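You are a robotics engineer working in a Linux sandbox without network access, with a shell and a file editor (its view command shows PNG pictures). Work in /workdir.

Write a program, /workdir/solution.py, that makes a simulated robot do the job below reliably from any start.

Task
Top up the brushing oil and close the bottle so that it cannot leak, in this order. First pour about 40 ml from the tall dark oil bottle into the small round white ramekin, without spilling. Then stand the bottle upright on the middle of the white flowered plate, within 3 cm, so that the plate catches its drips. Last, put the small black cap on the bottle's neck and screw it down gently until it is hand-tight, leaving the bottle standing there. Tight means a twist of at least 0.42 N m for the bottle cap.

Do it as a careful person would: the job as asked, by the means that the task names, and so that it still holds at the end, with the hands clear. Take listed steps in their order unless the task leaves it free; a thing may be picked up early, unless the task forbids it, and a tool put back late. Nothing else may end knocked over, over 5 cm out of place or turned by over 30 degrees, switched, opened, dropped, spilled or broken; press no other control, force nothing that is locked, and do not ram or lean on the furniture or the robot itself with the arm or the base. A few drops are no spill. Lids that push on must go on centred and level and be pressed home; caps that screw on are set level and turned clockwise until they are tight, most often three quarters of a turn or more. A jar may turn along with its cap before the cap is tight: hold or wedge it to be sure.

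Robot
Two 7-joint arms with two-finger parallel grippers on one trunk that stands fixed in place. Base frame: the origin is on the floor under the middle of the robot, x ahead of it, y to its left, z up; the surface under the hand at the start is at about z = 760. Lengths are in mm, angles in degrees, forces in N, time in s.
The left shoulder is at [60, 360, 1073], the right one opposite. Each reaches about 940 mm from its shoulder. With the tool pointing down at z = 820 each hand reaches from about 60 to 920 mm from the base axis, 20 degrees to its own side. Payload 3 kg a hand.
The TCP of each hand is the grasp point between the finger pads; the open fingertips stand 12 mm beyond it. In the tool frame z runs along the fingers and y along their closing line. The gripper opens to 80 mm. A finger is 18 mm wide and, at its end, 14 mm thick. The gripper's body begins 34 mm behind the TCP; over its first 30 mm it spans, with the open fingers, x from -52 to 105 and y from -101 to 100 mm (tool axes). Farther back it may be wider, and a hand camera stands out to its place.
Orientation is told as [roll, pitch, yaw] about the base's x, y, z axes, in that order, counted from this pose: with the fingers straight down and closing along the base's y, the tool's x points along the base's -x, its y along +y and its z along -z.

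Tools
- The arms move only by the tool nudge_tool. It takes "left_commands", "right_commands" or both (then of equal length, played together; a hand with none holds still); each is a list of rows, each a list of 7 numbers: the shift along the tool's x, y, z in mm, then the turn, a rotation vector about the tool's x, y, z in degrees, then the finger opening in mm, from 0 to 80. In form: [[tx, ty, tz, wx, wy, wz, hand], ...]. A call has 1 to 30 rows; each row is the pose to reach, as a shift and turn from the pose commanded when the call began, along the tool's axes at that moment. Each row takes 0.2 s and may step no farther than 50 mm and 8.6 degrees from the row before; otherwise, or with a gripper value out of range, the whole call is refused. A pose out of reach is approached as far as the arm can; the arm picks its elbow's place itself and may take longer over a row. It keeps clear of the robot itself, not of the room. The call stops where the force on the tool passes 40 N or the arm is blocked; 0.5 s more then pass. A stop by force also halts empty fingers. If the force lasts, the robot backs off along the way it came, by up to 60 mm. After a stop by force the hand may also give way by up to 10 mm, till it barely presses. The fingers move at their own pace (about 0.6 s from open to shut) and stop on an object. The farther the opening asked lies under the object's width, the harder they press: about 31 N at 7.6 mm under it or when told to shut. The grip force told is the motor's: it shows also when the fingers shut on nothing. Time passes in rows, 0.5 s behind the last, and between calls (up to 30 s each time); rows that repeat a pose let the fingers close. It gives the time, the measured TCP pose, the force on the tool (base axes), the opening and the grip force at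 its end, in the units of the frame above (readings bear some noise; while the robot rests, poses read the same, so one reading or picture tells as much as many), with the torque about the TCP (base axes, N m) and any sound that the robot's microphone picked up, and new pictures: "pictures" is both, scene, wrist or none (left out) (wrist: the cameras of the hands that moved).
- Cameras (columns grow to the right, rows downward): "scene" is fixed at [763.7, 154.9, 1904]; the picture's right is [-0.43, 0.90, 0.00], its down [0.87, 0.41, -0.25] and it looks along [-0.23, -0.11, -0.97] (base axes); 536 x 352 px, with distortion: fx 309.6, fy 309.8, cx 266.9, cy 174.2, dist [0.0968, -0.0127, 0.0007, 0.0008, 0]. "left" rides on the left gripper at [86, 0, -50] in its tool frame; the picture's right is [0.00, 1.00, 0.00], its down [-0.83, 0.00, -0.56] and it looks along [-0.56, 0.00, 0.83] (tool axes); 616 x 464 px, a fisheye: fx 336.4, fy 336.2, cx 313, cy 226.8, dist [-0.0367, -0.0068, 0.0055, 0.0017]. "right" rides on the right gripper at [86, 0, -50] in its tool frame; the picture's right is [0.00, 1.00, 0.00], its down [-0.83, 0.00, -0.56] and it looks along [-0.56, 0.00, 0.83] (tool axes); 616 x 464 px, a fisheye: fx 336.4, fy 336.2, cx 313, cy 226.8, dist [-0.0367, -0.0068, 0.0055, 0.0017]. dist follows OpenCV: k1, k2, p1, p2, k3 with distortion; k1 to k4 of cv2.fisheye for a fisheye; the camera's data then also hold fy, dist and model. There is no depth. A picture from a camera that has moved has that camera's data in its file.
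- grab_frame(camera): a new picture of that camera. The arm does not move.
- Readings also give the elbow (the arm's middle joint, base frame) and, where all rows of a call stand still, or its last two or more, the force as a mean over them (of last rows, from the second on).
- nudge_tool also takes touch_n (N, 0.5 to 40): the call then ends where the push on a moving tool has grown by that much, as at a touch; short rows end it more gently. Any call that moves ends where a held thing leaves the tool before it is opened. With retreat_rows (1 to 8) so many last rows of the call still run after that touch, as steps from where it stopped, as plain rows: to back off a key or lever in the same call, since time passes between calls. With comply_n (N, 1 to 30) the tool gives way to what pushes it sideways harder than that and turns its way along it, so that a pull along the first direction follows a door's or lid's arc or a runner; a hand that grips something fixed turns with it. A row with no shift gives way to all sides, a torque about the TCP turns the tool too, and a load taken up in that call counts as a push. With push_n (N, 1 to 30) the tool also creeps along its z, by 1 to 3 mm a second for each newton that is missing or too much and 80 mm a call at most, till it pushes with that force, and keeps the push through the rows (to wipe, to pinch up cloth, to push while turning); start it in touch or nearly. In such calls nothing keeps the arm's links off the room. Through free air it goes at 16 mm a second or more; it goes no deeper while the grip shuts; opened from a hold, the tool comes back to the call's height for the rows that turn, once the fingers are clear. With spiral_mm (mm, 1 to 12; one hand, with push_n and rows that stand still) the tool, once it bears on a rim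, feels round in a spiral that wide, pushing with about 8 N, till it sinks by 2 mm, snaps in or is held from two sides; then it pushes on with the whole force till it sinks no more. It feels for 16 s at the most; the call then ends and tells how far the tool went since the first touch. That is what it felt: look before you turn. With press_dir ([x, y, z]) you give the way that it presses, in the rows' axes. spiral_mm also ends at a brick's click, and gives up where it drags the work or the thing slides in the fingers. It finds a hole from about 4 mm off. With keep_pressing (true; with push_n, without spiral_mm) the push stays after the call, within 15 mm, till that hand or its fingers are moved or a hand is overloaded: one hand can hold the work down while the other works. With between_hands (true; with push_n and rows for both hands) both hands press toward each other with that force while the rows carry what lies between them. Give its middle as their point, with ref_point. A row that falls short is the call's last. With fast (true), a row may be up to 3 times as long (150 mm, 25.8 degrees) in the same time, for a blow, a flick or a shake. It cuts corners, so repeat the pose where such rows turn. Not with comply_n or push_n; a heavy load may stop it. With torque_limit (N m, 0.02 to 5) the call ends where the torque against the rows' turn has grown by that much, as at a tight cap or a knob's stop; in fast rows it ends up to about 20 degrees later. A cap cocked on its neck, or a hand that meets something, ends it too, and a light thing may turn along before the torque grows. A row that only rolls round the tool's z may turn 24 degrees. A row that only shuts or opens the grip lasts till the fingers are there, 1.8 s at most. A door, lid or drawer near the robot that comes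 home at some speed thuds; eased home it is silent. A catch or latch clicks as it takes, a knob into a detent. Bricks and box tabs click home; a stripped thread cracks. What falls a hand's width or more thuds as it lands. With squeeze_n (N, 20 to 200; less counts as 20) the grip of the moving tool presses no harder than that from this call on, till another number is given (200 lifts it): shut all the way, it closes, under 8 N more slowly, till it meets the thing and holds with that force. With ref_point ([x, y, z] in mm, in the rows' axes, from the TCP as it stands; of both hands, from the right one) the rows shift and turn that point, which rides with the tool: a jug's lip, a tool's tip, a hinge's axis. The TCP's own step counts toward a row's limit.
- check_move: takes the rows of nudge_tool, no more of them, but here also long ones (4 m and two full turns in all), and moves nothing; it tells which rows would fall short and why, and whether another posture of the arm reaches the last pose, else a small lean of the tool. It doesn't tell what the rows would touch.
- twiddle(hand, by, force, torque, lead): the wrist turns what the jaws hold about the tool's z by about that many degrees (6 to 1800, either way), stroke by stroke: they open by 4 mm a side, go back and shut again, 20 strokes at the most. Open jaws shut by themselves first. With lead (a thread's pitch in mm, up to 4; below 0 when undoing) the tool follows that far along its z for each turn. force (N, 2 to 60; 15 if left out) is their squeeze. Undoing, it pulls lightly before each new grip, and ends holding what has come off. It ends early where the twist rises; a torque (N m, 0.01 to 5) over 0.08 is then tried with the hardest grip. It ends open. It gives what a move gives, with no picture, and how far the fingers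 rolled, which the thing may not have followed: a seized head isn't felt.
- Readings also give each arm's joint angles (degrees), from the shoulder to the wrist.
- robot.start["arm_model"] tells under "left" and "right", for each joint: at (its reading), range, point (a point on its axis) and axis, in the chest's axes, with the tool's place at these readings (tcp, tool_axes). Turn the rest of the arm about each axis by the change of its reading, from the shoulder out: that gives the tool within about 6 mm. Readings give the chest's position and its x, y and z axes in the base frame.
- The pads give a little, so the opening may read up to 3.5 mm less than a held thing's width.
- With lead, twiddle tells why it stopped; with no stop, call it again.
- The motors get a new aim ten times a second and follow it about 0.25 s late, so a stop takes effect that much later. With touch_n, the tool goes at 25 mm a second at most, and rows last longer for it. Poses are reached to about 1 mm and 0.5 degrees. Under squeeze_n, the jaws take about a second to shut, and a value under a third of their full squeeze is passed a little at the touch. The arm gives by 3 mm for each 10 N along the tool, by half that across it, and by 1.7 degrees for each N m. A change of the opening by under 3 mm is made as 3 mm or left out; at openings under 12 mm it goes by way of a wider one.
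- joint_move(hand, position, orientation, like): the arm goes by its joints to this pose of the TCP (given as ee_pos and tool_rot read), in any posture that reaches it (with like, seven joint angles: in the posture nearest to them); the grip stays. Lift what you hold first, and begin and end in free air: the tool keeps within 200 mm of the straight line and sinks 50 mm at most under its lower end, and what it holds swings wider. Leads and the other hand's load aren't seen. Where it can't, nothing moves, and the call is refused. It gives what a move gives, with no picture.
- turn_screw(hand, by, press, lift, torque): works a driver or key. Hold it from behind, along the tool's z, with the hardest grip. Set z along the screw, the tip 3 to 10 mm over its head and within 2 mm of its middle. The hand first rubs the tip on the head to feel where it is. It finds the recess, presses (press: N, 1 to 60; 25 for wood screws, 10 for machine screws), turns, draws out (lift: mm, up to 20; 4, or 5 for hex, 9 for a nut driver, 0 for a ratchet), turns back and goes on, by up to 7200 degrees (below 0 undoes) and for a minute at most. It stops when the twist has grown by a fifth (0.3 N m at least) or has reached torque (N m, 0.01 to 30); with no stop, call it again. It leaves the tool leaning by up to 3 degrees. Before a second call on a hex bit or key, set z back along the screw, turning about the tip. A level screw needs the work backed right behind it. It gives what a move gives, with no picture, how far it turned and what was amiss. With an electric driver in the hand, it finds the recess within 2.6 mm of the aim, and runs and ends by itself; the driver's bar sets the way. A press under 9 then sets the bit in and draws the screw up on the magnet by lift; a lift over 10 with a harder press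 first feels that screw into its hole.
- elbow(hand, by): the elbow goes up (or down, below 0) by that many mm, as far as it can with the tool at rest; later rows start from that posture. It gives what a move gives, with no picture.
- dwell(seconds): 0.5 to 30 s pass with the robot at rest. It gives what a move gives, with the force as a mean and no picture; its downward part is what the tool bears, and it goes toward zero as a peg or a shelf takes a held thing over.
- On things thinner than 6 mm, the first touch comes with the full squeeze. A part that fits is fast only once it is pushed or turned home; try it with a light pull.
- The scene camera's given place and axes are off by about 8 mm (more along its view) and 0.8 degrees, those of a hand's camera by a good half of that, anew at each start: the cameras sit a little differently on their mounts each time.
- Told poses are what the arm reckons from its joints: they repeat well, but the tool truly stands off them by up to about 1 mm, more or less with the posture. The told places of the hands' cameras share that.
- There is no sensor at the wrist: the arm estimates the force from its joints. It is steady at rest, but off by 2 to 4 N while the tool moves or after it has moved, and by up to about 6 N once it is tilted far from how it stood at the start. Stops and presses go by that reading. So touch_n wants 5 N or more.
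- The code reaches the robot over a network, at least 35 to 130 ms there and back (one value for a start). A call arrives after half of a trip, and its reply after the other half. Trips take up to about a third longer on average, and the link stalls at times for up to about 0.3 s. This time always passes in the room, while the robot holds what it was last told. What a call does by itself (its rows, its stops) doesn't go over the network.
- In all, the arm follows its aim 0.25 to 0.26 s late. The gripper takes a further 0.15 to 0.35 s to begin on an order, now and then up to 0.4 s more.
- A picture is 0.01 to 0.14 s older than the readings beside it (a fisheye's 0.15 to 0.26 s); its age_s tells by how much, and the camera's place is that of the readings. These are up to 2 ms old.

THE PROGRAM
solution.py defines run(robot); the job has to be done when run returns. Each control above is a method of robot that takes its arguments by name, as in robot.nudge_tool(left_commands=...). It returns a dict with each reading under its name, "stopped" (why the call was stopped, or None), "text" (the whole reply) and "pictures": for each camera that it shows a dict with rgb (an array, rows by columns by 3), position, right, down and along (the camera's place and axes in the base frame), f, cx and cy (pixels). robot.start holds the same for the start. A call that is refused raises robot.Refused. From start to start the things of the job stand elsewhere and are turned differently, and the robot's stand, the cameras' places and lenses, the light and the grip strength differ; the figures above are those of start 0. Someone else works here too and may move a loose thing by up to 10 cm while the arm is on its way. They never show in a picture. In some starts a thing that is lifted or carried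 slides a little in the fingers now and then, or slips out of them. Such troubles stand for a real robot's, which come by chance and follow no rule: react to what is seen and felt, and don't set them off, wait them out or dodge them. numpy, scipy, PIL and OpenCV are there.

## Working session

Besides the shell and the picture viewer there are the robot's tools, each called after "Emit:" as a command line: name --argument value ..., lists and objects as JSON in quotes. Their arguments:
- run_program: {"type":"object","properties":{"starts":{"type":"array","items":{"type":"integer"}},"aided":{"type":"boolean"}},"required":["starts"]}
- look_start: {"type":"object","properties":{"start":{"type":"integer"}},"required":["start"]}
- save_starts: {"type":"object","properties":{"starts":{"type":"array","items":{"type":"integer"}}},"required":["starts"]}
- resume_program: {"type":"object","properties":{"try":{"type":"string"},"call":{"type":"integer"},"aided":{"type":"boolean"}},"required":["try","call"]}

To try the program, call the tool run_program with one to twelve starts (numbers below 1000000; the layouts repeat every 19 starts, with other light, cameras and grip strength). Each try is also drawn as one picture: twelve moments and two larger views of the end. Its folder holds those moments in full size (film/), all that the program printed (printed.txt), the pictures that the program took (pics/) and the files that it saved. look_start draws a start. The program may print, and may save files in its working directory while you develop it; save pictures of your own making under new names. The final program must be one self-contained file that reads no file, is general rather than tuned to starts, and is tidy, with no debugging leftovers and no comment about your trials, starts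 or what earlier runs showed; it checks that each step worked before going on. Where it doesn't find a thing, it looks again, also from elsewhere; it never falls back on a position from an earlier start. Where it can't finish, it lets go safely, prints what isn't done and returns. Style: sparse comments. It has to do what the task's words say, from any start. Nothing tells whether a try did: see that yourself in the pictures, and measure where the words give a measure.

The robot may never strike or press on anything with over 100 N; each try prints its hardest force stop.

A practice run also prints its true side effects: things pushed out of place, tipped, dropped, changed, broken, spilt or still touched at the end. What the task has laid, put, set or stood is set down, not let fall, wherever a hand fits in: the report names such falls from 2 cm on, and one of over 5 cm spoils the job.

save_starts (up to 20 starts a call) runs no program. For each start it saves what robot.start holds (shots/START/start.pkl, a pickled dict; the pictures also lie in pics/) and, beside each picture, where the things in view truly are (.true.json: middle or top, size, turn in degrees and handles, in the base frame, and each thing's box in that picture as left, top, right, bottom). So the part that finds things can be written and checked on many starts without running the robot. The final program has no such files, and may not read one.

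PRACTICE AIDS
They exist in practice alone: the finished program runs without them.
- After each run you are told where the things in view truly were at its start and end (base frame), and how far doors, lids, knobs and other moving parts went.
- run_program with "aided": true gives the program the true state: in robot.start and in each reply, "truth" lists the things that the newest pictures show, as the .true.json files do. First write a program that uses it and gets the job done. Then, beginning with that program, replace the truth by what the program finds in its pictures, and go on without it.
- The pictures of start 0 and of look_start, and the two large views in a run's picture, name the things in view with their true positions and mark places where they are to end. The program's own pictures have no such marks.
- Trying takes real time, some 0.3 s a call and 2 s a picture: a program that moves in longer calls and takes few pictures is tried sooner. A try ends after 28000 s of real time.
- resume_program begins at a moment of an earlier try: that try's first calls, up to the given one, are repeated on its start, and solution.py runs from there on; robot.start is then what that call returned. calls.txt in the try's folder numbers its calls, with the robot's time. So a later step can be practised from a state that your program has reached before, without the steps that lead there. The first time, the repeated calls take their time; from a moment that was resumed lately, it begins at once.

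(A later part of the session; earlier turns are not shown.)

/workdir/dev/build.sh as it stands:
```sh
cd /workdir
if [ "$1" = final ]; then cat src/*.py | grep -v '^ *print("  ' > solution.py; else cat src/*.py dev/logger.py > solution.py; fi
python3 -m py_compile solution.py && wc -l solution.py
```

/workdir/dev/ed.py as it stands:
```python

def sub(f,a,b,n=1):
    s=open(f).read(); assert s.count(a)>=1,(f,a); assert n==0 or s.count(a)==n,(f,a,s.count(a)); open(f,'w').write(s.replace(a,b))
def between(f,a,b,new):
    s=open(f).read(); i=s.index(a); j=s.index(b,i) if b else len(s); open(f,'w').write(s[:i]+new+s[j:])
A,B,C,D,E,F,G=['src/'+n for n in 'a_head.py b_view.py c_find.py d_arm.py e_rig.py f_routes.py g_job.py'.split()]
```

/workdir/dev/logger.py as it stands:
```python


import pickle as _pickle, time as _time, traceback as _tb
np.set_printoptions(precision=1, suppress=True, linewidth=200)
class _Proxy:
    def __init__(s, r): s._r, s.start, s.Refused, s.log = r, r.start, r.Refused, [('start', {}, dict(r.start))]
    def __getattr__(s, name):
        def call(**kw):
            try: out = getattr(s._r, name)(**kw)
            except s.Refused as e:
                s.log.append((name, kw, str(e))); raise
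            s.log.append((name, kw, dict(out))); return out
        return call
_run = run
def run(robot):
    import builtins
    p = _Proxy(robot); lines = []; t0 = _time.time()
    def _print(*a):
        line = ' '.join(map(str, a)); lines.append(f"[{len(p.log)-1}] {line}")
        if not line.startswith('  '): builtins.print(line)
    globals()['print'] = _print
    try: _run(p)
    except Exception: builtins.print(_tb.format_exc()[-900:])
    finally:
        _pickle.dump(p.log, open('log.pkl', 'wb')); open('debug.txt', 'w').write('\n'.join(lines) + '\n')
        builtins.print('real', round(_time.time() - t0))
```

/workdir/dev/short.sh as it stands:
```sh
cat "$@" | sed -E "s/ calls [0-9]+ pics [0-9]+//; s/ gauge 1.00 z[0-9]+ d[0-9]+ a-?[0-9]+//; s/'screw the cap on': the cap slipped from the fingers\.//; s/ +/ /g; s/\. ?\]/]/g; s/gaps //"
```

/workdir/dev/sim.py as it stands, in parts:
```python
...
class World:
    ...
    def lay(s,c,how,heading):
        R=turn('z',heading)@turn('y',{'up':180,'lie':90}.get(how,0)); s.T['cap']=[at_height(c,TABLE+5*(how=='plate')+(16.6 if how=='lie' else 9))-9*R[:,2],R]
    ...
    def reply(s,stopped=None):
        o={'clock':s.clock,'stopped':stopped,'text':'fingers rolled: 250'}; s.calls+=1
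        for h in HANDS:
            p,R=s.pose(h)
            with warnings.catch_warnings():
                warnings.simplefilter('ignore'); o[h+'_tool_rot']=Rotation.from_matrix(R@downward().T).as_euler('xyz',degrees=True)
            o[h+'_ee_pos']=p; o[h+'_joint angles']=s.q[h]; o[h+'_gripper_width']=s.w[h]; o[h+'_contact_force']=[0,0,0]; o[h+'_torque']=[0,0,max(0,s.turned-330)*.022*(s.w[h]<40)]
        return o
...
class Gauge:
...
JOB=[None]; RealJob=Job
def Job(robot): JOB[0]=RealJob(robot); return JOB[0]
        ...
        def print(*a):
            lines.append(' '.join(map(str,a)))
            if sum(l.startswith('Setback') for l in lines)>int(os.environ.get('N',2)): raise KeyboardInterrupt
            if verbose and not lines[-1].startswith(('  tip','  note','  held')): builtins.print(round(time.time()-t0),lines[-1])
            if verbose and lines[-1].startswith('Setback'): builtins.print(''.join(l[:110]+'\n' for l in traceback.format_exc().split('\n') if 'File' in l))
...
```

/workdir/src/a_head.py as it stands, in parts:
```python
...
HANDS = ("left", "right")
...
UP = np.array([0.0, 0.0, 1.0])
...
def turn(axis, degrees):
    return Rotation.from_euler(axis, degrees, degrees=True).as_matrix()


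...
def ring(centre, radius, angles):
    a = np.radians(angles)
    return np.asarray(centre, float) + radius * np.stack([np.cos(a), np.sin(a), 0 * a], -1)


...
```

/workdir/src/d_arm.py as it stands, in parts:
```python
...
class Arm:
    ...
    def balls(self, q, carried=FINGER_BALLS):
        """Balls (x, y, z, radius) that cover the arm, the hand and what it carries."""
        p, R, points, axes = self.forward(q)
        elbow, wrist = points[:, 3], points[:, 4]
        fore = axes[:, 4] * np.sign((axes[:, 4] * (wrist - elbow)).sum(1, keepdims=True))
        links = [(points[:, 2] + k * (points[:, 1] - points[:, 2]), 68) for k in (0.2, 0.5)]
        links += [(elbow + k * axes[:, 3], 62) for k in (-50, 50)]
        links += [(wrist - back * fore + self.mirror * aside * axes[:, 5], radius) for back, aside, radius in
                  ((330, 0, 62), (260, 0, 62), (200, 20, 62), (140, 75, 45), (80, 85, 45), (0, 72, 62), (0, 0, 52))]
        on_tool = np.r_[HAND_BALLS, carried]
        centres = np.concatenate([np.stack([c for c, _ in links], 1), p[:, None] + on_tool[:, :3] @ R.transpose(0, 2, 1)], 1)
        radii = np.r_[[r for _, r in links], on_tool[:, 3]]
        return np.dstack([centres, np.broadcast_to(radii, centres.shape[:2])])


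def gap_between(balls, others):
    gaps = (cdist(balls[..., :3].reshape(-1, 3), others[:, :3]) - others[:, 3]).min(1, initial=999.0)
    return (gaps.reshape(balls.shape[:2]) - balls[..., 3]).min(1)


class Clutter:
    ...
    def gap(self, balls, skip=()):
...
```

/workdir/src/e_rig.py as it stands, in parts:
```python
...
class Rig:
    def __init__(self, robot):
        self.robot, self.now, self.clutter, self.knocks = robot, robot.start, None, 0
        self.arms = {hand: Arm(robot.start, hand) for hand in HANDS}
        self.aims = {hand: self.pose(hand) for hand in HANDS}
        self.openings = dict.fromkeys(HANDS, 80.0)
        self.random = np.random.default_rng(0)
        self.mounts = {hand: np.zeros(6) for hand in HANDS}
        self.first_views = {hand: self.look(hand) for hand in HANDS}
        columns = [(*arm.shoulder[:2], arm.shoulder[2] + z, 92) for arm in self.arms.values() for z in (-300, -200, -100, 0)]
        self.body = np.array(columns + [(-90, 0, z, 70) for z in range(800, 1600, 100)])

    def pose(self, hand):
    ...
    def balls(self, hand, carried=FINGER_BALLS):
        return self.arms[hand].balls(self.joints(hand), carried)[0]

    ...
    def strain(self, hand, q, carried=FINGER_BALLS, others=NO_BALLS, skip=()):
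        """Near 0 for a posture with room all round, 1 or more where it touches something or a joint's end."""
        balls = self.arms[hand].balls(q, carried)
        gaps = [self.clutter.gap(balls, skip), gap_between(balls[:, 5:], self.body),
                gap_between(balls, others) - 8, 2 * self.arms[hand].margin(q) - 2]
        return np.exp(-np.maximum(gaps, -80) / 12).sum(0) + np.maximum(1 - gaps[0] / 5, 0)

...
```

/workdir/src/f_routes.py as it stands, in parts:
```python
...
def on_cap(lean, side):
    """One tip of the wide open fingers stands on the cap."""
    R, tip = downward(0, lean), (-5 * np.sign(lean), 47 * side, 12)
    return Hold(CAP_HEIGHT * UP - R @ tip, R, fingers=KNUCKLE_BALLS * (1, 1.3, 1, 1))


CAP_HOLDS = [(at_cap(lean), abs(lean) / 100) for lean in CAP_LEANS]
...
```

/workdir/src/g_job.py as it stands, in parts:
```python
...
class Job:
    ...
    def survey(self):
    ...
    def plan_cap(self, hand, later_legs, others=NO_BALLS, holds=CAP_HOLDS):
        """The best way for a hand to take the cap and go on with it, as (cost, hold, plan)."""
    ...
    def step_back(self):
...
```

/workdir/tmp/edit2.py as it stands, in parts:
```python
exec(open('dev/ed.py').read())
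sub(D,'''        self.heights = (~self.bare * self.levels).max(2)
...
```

```bash
cd /workdir && grep -n "5:\]\|\[:, *[0-9]*:\]" dev/sim.py | head; python3 - <<'E'
exec(open('dev/ed.py').read())
sub(D,'''        links = [(points[:, 2] + k * (points[:, 1] - points[:, 2]), 68) for k in (0.2, 0.5)]
''','''        links = [(points[:, 1] + self.mirror * 80 * axes[:, 1], 72)]
        links += [(points[:, 2] + k * (points[:, 1] - points[:, 2]), 68) for k in (0.2, 0.5)]
''')
sub(E,'gap_between(balls[:, 5:], self.body)','gap_between(balls[:, 6:], self.body)')
sub(E,'''        self.body = np.array(columns + [(-90, 0, z, 70) for z in range(800, 1600, 100)])
''','''        shoulders = [self.balls(hand)[0] for hand in HANDS]
        self.body = np.array(columns + shoulders + [(-90, 0, z, 70) for z in range(800, 1600, 100)])
''')
E
sh dev/build.sh; cat dev/sim.py
```

```text
1869 solution.py
"""Kinematic stand-in for the robot, with perception replaced by truth + visibility. usage: sim.py seed layouts..."""
exec(open('dev/off.py').read())
import builtins, traceback, copy
class World:
    class Refused(Exception): pass
    def __init__(s,k,seed):
        d=s.d=pickle.load(open(f'tmp/lay{k}.pkl','rb')); s.start=d['start']; s.rng=rng=np.random.default_rng(seed*100+k)
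        s.arms={h:Arm(s.start,h) for h in HANDS}; s.q={h:np.array(s.start[h+'_joint angles'],float) for h in HANDS}
        s.w={h:80. for h in HANDS}; s.clock=0; s.held={}; s.notes=[]; s.calls=0; s.pics=0; s.ml=0; s.turned=0
        P=d['places']; P['cap']=P['mill']+[30,-110,0]
        s.T={n:[p.copy(),np.eye(3)] for n,p in P.items()}; s.T['bottle'][1]=turn('z',d['yaw'])
        s.aim={h:s.pose(h) for h in HANDS}; s.mingap=[999,999]
        s.tomove=[None,'bottle','ramekin','plate','cap'][seed%5]
        s.c=s.clutter({}); s.drop=os.environ.get('DROP')
        s.start={**s.start,**s.reply()}
    def clutter(s,places):
        c=RealClutter.__new__(RealClutter); d=s.d; c.places=places; c.corner=d['corner']
        if 'clean' not in d:
            H=d['heights'].copy(); cells=grid(10.,TABLE); d['heights']=H
            d['clean']=ndimage.distance_transform_edt(np.arange(0,500,5.)>H[...,None],sampling=c.SPACING)
        c.distance=d['clean']; c.heights=d['heights']; c.bare_spots=lambda o:(p:=np.concatenate([ring(o,r,range(0,360,15)) for r in (210,250)]))[c.gap(np.c_[p+80*UP,np.full(len(p),77)][:,None],['cap'])>0]; c.carve=lambda v:None; return c
    def lay(s,c,how,heading):
        R=turn('z',heading)@turn('y',{'up':180,'lie':90}.get(how,0)); s.T['cap']=[at_height(c,TABLE+5*(how=='plate')+(16.6 if how=='lie' else 9))-9*R[:,2],R]
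    def pose(s,h): p,R=s.arms[h].forward(s.q[h])[:2]; return p[0],R[0]
    def reply(s,stopped=None):
        o={'clock':s.clock,'stopped':stopped,'text':'fingers rolled: 250'}; s.calls+=1
        for h in HANDS:
            p,R=s.pose(h)
            with warnings.catch_warnings():
                warnings.simplefilter('ignore'); o[h+'_tool_rot']=Rotation.from_matrix(R@downward().T).as_euler('xyz',degrees=True)
            o[h+'_ee_pos']=p; o[h+'_joint angles']=s.q[h]; o[h+'_gripper_width']=s.w[h]; o[h+'_contact_force']=[0,0,0]; o[h+'_torque']=[0,0,max(0,s.turned-330)*.022*(s.w[h]<40)]
        return o
    def check(s,h):
        p,R=s.pose(h)
        if h in s.held:
            n,a,b=s.held[h]; new=[p+R@a,R@b]
            if n=='cap' and norm(new[0]-s.T['bottle'][0]-296*UP)<9: s.turned-=to_rotvec(new[1]@s.T[n][1].T)[2]
            s.T[n]=new
        B=s.arms[h].balls(s.q[h],KNUCKLE_BALLS); O=s.arms[OTHER[h]].balls(s.q[OTHER[h]],KNUCKLE_BALLS)[0]
        s.c.places={n:t[0] for n,t in s.T.items() if n!='cap' and t[0][2]<770 and not(n=='bottle' and abs(R[2,2])<.3 and norm((p-t[0])[:2])<135)}
        g=[s.c.gap(B)[0],gap_between(B,O)[0]]; s.mingap=np.minimum(s.mingap,g)
        if min(g)<0:
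            w='HIT '+'<'.join(f.name for f in traceback.extract_stack()[::-1] if 'g_job' in f.filename)
            if w not in s.notes: s.notes.append(w)
        n=s.tomove
        if n and JOB[0].surveyed and norm(p-s.T[n][0])<(260 if n!='cap' else 150):
            s.tomove=None
            for _ in range(200):
                new=s.T[n][0]+s.rng.uniform(50,100)*toward(s.rng.uniform(0,360)); r=RealClutter.POSTS[n][0][0]
                s.c.places={m:t[0] for m,t in s.T.items() if m!=n and t[0][2]<770}
                if new[0]>190+r and s.c.gap(np.c_[ring(new+12*UP,r+3,range(0,360,20)),np.zeros(18)][None])[0]>4:
                    s.T[n]=[new,turn('z',s.rng.uniform(-25,25))@s.T[n][1]]; s.notes.append(f'moved {n} {new[:2].round()}'); break
    def nudge_tool(s,touch_n=None,torque_limit=None,**kw):
        h='left' if 'left_commands' in kw else 'right'; p0,R0=s.aim[h]; stopped=None
        for row in np.array(kw[h+'_commands']):
            was_p=s.aim[h][0]; p,R=p0+R0@row[:3],R0@from_rotvec(row[3:6]); s.clock+=.2
            q,e=s.arms[h].solve(s.q[h],p,R,5); s.aim[h]=p,R
            if e[0]<3: s.q[h]=q[0]
            s.check(h)
            if touch_n and h in s.held:
                n=s.held[h][0]; t=s.T[n][0]; z=s.T[n][1][2,2]
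                if n=='cap': t=t+(min(18*z,0)-16.6*np.sqrt(max(1-z*z,0)))*UP
                floor=s.T['bottle'][0][2]+296 if n=='cap' and norm((t-s.T['bottle'][0])[:2])<10 else TABLE+5*(norm((t-s.T['plate'][0])[:2])<60)
                if t[2]<=floor: stopped='changed by as much as was asked'; break
            if kw.get('push_n') and row[6]==80 and h not in s.held:
                s.T['cap'][0]=s.T['cap'][0]+(p-was_p)*[1,1,0]
                if 'drawn' not in s.notes[-1:]: s.notes.append('drawn')
            if torque_limit and (s.turned-330)*.022>torque_limit: stopped='torque'; break
        if row[6]>1:
            s.w[h]=row[6]; was=s.held.pop(h,[0])[0]
            if was=='cap' and all(v[0]!='cap' for v in s.held.values()) and norm(s.T['cap'][0]-s.T['bottle'][0]-296*UP)>9:
                p,R=s.T['cap']; c=p+9*R[:,2]
                if c[2]>785: s.notes.append(f'FELL {c[2]:.0f}')
                s.lay(c,'ok' if R[2,2]>.6 else 'up' if R[2,2]<-.3 else 'lie',bearing(R[:,2]))
        elif h in s.held and s.held[h][0]=='cap' and s.drop and s.T['cap'][0][2]>790:
            s.held.pop(h); s.w[h]=0.; s.c.places={m:t[0] for m,t in s.T.items() if m!='cap'}
            while True:
                k=s.rng.uniform(); new=at_height(s.d['places']['cap']*k+(1-k)*s.T['plate'][0]+s.rng.normal(0,50,3),TABLE)
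                if os.environ.get('MILL'): new=s.T['mill'][0]+s.rng.uniform(44.5,52)*toward(s.rng.uniform(-170,-20)); break
                if s.drop=='plate': new=s.T['plate'][0]+55*toward(s.rng.uniform(0,360)); break
                if s.c.gap(np.c_[ring(new+12*UP,20,range(0,360,20)),np.zeros(18)][None])[0]>4: break
            s.lay(new,s.drop,s.rng.uniform(0,360)); s.notes.append(f'dropped {new[:2].round()}'); s.drop=None
        elif h not in s.held:
            p,R=s.pose(h); s.w[h]=0.
            for n,w,z in (('cap',32.5,16),('bottle',58,160)):
                if (norm(p-s.T[n][0]-9*s.T[n][1][:,2])<14 if n=='cap' else norm((p-s.T[n][0])[:2])<12 and abs(p[2]-s.T[n][0][2]-z)<40): s.held[h]=(n,(s.T[n][0]-p)@R,R.T@s.T[n][1]); s.w[h]=w; break
        s.clock+=.6
        s.ml+=max(0,np.degrees(np.arccos(min(1,s.T['bottle'][1][2,2])))-86)*1.5
        return s.reply(stopped)
    def joint_move(s,hand,position,orientation,like):
        for q in np.linspace(s.q[hand],like,6)[1:]: s.q[hand]=q; s.check(hand)
        s.aim[hand]=s.pose(hand); s.clock+=2; return s.reply()
    def twiddle(s,hand,**kw): s.w[hand]=50; s.held.pop(hand,None); s.turned=357; return {**s.reply('the twist at the wrist rose to the torque asked for'),'fingers rolled':250.}
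    def dwell(s,seconds): s.clock+=seconds; return s.reply()
    def grab_frame(s,camera):
        p,R=s.pose(camera); A=R@LENS_AXES; s.pics+=1
        return {'pictures':{camera:{**s.start['pictures'][camera],'position':p+R@LENS,'right':A[:,0],'down':A[:,1],'along':A[:,2]}}}
RealClutter=Clutter
def Clutter(views,places): return W.clutter(places)
Clutter.POSTS=RealClutter.POSTS
NAMES={id(BOTTLE):'bottle',id(CAP):'cap',id(RIM):'ramekin',id(PLATE):'plate',id(MILL):'mill'}
def obstacles(n):
    out=[NO_BALLS]
    if n!='bottle': p,R=W.T['bottle']; out.append(np.c_[p+(BOTTLE_BALLS[:,:3]+MIDDLE*UP)@R.T,BOTTLE_BALLS[:,3]])
    if n!='mill': out.append([[*(W.T['mill'][0]+z*UP),28] for z in range(20,170,30)])
    return np.concatenate(out)
class Fit:
    def __init__(s,solid,views,place,x,spread,reaches=None):
        n=NAMES.get(id(solid),'bottle'); p,R=W.T[n]; seen=total=0
        if n=='cap' and R[:,2]@place(np.array(x,float))[1][:,2]<0: p,R=p+18*R[:,2],R@turn('y',180)
        for v in views:
            pts=solid.outline(v,p,R)[0]@R.T+p; total+=len(pts); seen+=(~blocked(v.place,pts,obstacles(n))).sum() if len(pts) else 0
        def res(y):
            a,b=place(y); out=[a-p,100*(b[:,2]-R[:,2]),1e-3*(y-x)]
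            if solid is BOTTLE: out.append([wrap(bearing(b[:,0]@R),90)])
            return np.concatenate(out)
        s.edges=[(v,) for v in views]; s.x=least_squares(res,np.array(x,float)).x; s.p,s.R=place(s.x); s.count=int(seen); s.support=.97*seen/max(total,1)
        if norm(place(np.array(x,float))[0]-p)>20 or s.R[:,2]@R[:,2]<.9: s.support=0.1; s.x=np.array(x,float); s.p,s.R=place(s.x)
    def closeness(s): return s.support
def finder(n,solid,least):
    def f(views,area=AREA):
        p,R=W.T[n]
        if len(area)==3: area=AREA
        fit=Fit(solid,views,standing(TABLE),np.r_[p[:2],bearing(R[:,0])][:2+(n=='bottle')],None)
        if n=='cap': fit=fit_cap(views,at_height(p+9*R[:,2],TABLE))
        return fit if area[0][0]<p[0]<area[0][1] and area[1][0]<p[1]<area[1][1] and fit.support>least and fit.count>=25 else None
    return f
FINDERS={n:finder(n,s,l) for n,s,l in (('bottle',BOTTLE,.5),('plate',PLATE,.5),('ramekin',RIM,.7),('cap',CAP,.8))}
find_cap=FINDERS['cap']; looks_hollow=lambda *a:W.T['cap'][1][2,2]<-.5; find_mill=finder('mill',MILL,.5)
agreed_corners=lambda v:None; fit_mounts=lambda *a:None
class Gauge:
    RADIUS=38.
    def __init__(s,view,ramekin): s.zero=W.ml; s.levels=[15]; s.wall=ring(ramekin+20*UP,38,bearing(ramekin-view.place)+np.arange(-46,47,2.)); s.least=1; W.gauge=s; s.zen=np.degrees(np.arccos(unit(view.place-ramekin)[2])); s.d=norm(view.place-ramekin)
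    def added(s,view):
        s.least=min(s.least,(view.look_up(view.clear,s.wall)[1]&~blocked(view.place,s.wall,np.r_[view.blockers,obstacles('x')])).mean())
        s.az=wrap(bearing(view.place-W.T['ramekin'][0])-bearing(W.T['bottle'][1][:,2])); 
        if W.ml==s.zero: s.high=(W.T['bottle'][0]+306*W.T['bottle'][1][:,2])[2]-TABLE-46
        return W.ml-s.zero
JOB=[None]; RealJob=Job
def Job(robot): JOB[0]=RealJob(robot); return JOB[0]
if __name__=='__main__':
  verbose=os.environ.get('V')
  for seed in map(int,sys.argv[1].split(',')):
    for k in (map(int,sys.argv[2:]) if sys.argv[2:] else range(19)):
        W=World(k,seed); lines=[]; t0=time.time()
        def print(*a):
            lines.append(' '.join(map(str,a)))
            if sum(l.startswith('Setback') for l in lines)>int(os.environ.get('N',2)): raise KeyboardInterrupt
            if verbose and not lines[-1].startswith(('  tip','  note','  held')): builtins.print(round(time.time()-t0),lines[-1])
            if verbose and lines[-1].startswith('Setback'): builtins.print(''.join(l[:110]+'\n' for l in traceback.format_exc().split('\n') if 'File' in l))
        try: run(W)
        except KeyboardInterrupt: lines[-1]='GAVE UP'
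        except Exception: lines.append(traceback.format_exc()[-700:])
        g=getattr(W,'gauge',None)
        if W.T['cap'][1][2,2]<.99: W.notes.append('CAP WRONG')
        builtins.print(seed,k,f'{time.time()-t0:.0f}s calls {W.calls} pics {W.pics} gaps {W.mingap.round()}',''.join(l.split()[1][0] if l.startswith('  grasp') else 'c' for l in lines if l.startswith(('  grasp','  set down cap'))),
            f'gauge {g.least:.2f} z{g.zen:.0f} d{g.d:.0f} a{g.az:.0f} h{g.high:.0f}' if g else '',*W.notes,*[l.replace('Setback in the step ','') for l in lines if not l.startswith(('  ','Poured','The bottle stands','The cap is tight'))],flush=True)
```

```bash
cd /workdir && export OMP_NUM_THREADS=1 OPENBLAS_NUM_THREADS=1 && python3 - <<'E'
exec(open('dev/ed.py').read())
S='dev/sim.py'
sub(S,'''        s.start={**s.start,**s.reply()}
''','''        s.start={**s.start,**s.reply()}
        if os.environ.get('FAST'):
            s.tomove=None; s.T['bottle']=[s.T['plate'][0]+5*UP,turn('z',rng.uniform(0,90))]; s.c.places={m:t[0] for m,t in s.T.items() if m!='cap'}
            while True:
                new=P['cap']+np.r_[rng.normal(0,60,2),0]
                if s.c.gap(np.c_[ring(new+12*UP,17,range(0,360,20)),np.zeros(18)][None])[0]>1: break
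            how=rng.choice(['ok','up','lie'],p=[.4,.45,.15]); s.lay(new,how,rng.uniform(0,360)); s.notes.append(f"{how} {new[:2].round()} mill {(new-P['mill'])[:2].round()}")
''')
sub(S,"def Job(robot): JOB[0]=RealJob(robot); return JOB[0]","def Job(robot): JOB[0]=RealJob(robot); JOB[0].poured=40.*bool(os.environ.get('FAST')); return JOB[0]")
E
(FAST=1 N=1 timeout 1500 python3 dev/sim.py 10 > tmp/f10.txt 2>&1 &) ; (FAST=1 N=1 timeout 1500 python3 dev/sim.py 11 > tmp/f11.txt 2>&1 &) ; sleep 570; sh dev/short.sh tmp/f10.txt tmp/f11.txt
```

```text
10 0 17s [125. 108] ok [970. 239] mill [ 148. -101] 'screw the cap on': the cap is out of reach. GAVE UP
10 1 34s [13. 26] cr lie [791. -35] mill [ 22. -176] drawn Done.
10 2 7s [ 5. 26] r ok [700. 159] mill [-68. -31] Done.
10 3 21s [29. 27] cr up [745. -56] mill [ 23. -195] Done.
10 4 7s [22. 24] r ok [797. 96] mill [ 26. -95] Done.
10 5 17s [24. 18] cr up [739. 46] mill [ 19. -145] Done.
10 6 28s [146. 171] ok [909. 169] mill [138. -71] 'screw the cap on': the cap is out of reach. GAVE UP
10 7 10s [28. 26] r ok [772. 139] mill [ -46. -102] Done.
10 8 18s [131. 239] up [950. -62] mill [ 128. -252] CAP WRONG 'screw the cap on': the cap is out of reach. GAVE UP
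10 9 16s [ 86. 225] ok [871. 73] mill [102. -67] 'screw the cap on': the cap is out of reach. GAVE UP
10 10 29s [10. 28] cl lie [833. 66] mill [ 62. -124] drawn Done.
10 11 9s [20. 26] l ok [825. -76] mill [ 55. -217] Done.
10 12 18s [29. 28] cr up [707. -72] mill [-112. -263] Done.
10 13 19s [26. 28] cl up [789. 2] mill [ -29. -139] Done.
10 14 30s [ 8. 28] cr lie [755. 97] mill [-15. -92] Done.
10 15 12s [13. 25] r ok [750. 98] mill [-21. -92] Done.
10 16 26s [-3. 28] cl up [857. 143] mill [ 86. -47] HIT draw_cap_out<move_cap_aside<ready_cap<close_bottle<run drawn Done.
10 17 23s [18. 25] cl up [666. -36] mill [-104. -174] Done.
10 18 26s [-3. 27] cl up [873. 147] mill [103. -44] HIT draw_cap_out<move_cap_aside<ready_cap<close_bottle<run drawn Done.
11 0 12s [ 4. 18] r ok [905. 294] mill [ 83. -46] drawn Done.
11 1 34s [9. 7] ccl lie [727. -30] mill [ -42. -171] drawn 'screw the cap on': the left arm was stopped: it fell short. Done.
11 2 22s [123. 175] ok [866. -7] mill [ 98. -197] 'screw the cap on': the cap is out of reach. GAVE UP
11 3 14s [29. 28] r ok [704. -36] mill [ -18. -176] Done.
11 4 16s [17. 26] cl up [809. 98] mill [ 39. -92] Done.
11 5 18s [ 9. 20] cl up [728. 13] mill [ 8. -177] Done.
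11 6 33s [24. 28] rcrr ok [831. 143] mill [ 60. -98] Done.
11 7 19s [20. 26] cl up [843. 86] mill [ 25. -155] Done.
11 8 19s [19. 28] cl up [743. 135] mill [-79. -55] Done.
11 9 25s [ 8. 26] rclr up [828. 43] mill [ 59. -97] Done.
11 10 28s [16. 27] cr ok [854. 66] mill [ 84. -124] Done.
11 11 17s [23. 27] cr up [828. -68] mill [ 58. -209] Done.
11 12 26s [18. 53] up [882. 153] mill [ 63. -37] CAP WRONG 'screw the cap on': the cap is out of reach. GAVE UP
11 13 19s [ 83. 113] up [881. 70] mill [ 62. -71] CAP WRONG 'screw the cap on': the cap is out of reach. GAVE UP
11 14 19s [ 9. 27] cl up [810. 78] mill [ 40. -111] Done.
11 15 19s [20. 57] ok [821. 213] mill [51. 23] 'screw the cap on': the cap was not found. GAVE UP
11 16 59s [ 4. 27] ccl lie [746. 95] mill [-25. -95] drawn Done.
11 17 12s [29. 24] r ok [689. -36] mill [ -80. -175] Done.
11 18 20s [ 7. 26] cl ok [885. 88] mill [ 115. -103] Done.
```

```bash
cd /workdir && export OMP_NUM_THREADS=1 OPENBLAS_NUM_THREADS=1 && cat > dev/e43.py <<'E'
import sys
args=sys.argv[1:]
src=open('dev/sim.py').read().split("if __name__")[0]
exec(src)
os.environ['FAST']='1'
for a in args:
    seed,k=map(int,a.split(','))
    W=World(k,seed); print=lambda *a:None
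    job=Job(W); job.survey(); job.step_back(); print=builtins.print
    print(a,W.notes,'plate',job.places['plate'].round(),'cap' in job.places)
    if 'cap' not in job.places: continue
    b=job.places['bottle']
    for nm,pl in (('with',b),('without',b+[0,-2000,0])):
        job.places['bottle']=pl
        for h in HANDS:
            print(nm,h,'pick',[round(min(job.plan_cap(h,no_legs,holds=[x])[0],9),1) for x in CAP_HOLDS],
              'tip',[round(min(job.plan_cap(h,no_legs,holds=[(on_cap(l,s),0) for s in (-1,1)])[0],9),1) for l in (-24,-12,12,26,40,52)],
              'draw',[round(min(job.plan_cap(h,job.drawing_legs,holds=[(on_cap(l,s),0) for s in (-1,1)])[0],9),1) for l in (-24,-12,12,26,40,52)])
E
python3 dev/e43.py 10,9 11,2 11,13 2>&1 | sed 's/np.float64//g' & python3 dev/e43.py 10,6 10,8 11,12 2>&1 | sed 's/np.float64//g' > tmp/o.txt; wait; cat tmp/o.txt
```

```text
10,9 ['ok [871.  73.] mill [102. -67.]'] plate [598. -29. 760.] False
11,2 ['ok [866.  -7.] mill [  98. -197.]'] plate [605.   9. 760.] True
with left pick [9, 9, 9, 9, 9, 9, 9, 9, 9, 9] tip [9, 9, 9, 9, (0.7), 9] draw [9, 9, 9, 9, 9, 9]
with right pick [9, 9, 9, 9, 9, 9, 9, 9, 9, 9] tip [9, 9, 9, (1.5), 9, 9] draw [9, 9, 9, 9, 9, 9]
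without left pick [9, 9, 9, 9, 9, 9, 9, 9, 9, 9] tip [(0.7), 9, 9, (0.4), (0.3), (0.6)] draw [(1.4), 9, 9, (1.6), (1.0), (1.8)]
without right pick [9, 9, 9, 9, 9, 9, 9, 9, 9, 9] tip [(0.7), 9, 9, (0.5), (0.5), (0.8)] draw [(1.8), 9, 9, (1.1), (1.4), (2.6)]
11,13 ['up [881.  70.] mill [ 62. -71.]'] plate [ 410. -137.  760.] False
10,6 ['ok [909. 169.] mill [138. -71.]'] plate [629.  91. 760.] True
with left pick [9, 9, 9, 9, 9, 9, 9, 9, 9, 9] tip [9, 9, 9, 9, 9, 9] draw [9, 9, 9, 9, 9, 9]
with right pick [9, 9, 9, 9, 9, 9, 9, 9, 9, 9] tip [9, 9, 9, 9, 9, 9] draw [9, 9, 9, 9, 9, 9]
without left pick [9, 9, 9, 9, 9, 9, 9, 9, 9, 9] tip [(1.0), 9, 9, 9, (0.7), 9] draw [(2.4), 9, 9, 9, (1.6), 9]
without right pick [9, 9, 9, 9, 9, 9, 9, 9, 9, 9] tip [9, 9, 9, 9, 9, 9] draw [9, 9, 9, 9, 9, 9]
10,8 ['up [950. -62.] mill [ 128. -252.]'] plate [374. -61. 760.] True
with left pick [9, 9, 9, 9, 9, 9, 9, 9, 9, 9] tip [9, 9, 9, 9, 9, 9] draw [9, 9, 9, 9, 9, 9]
with right pick [9, 9, 9, 9, 9, 9, 9, 9, 9, 9] tip [9, 9, 9, 9, 9, 9] draw [9, 9, 9, 9, 9, 9]
without left pick [9, 9, 9, 9, 9, 9, 9, 9, 9, 9] tip [9, 9, 9, 9, 9, 9] draw [9, 9, 9, 9, 9, 9]
without right pick [9, 9, 9, 9, 9, 9, 9, 9, 9, 9] tip [9, 9, 9, 9, 9, 9] draw [9, 9, 9, 9, 9, 9]
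11,12 ['up [882. 153.] mill [ 63. -37.]'] plate [547.  19. 760.] False
```

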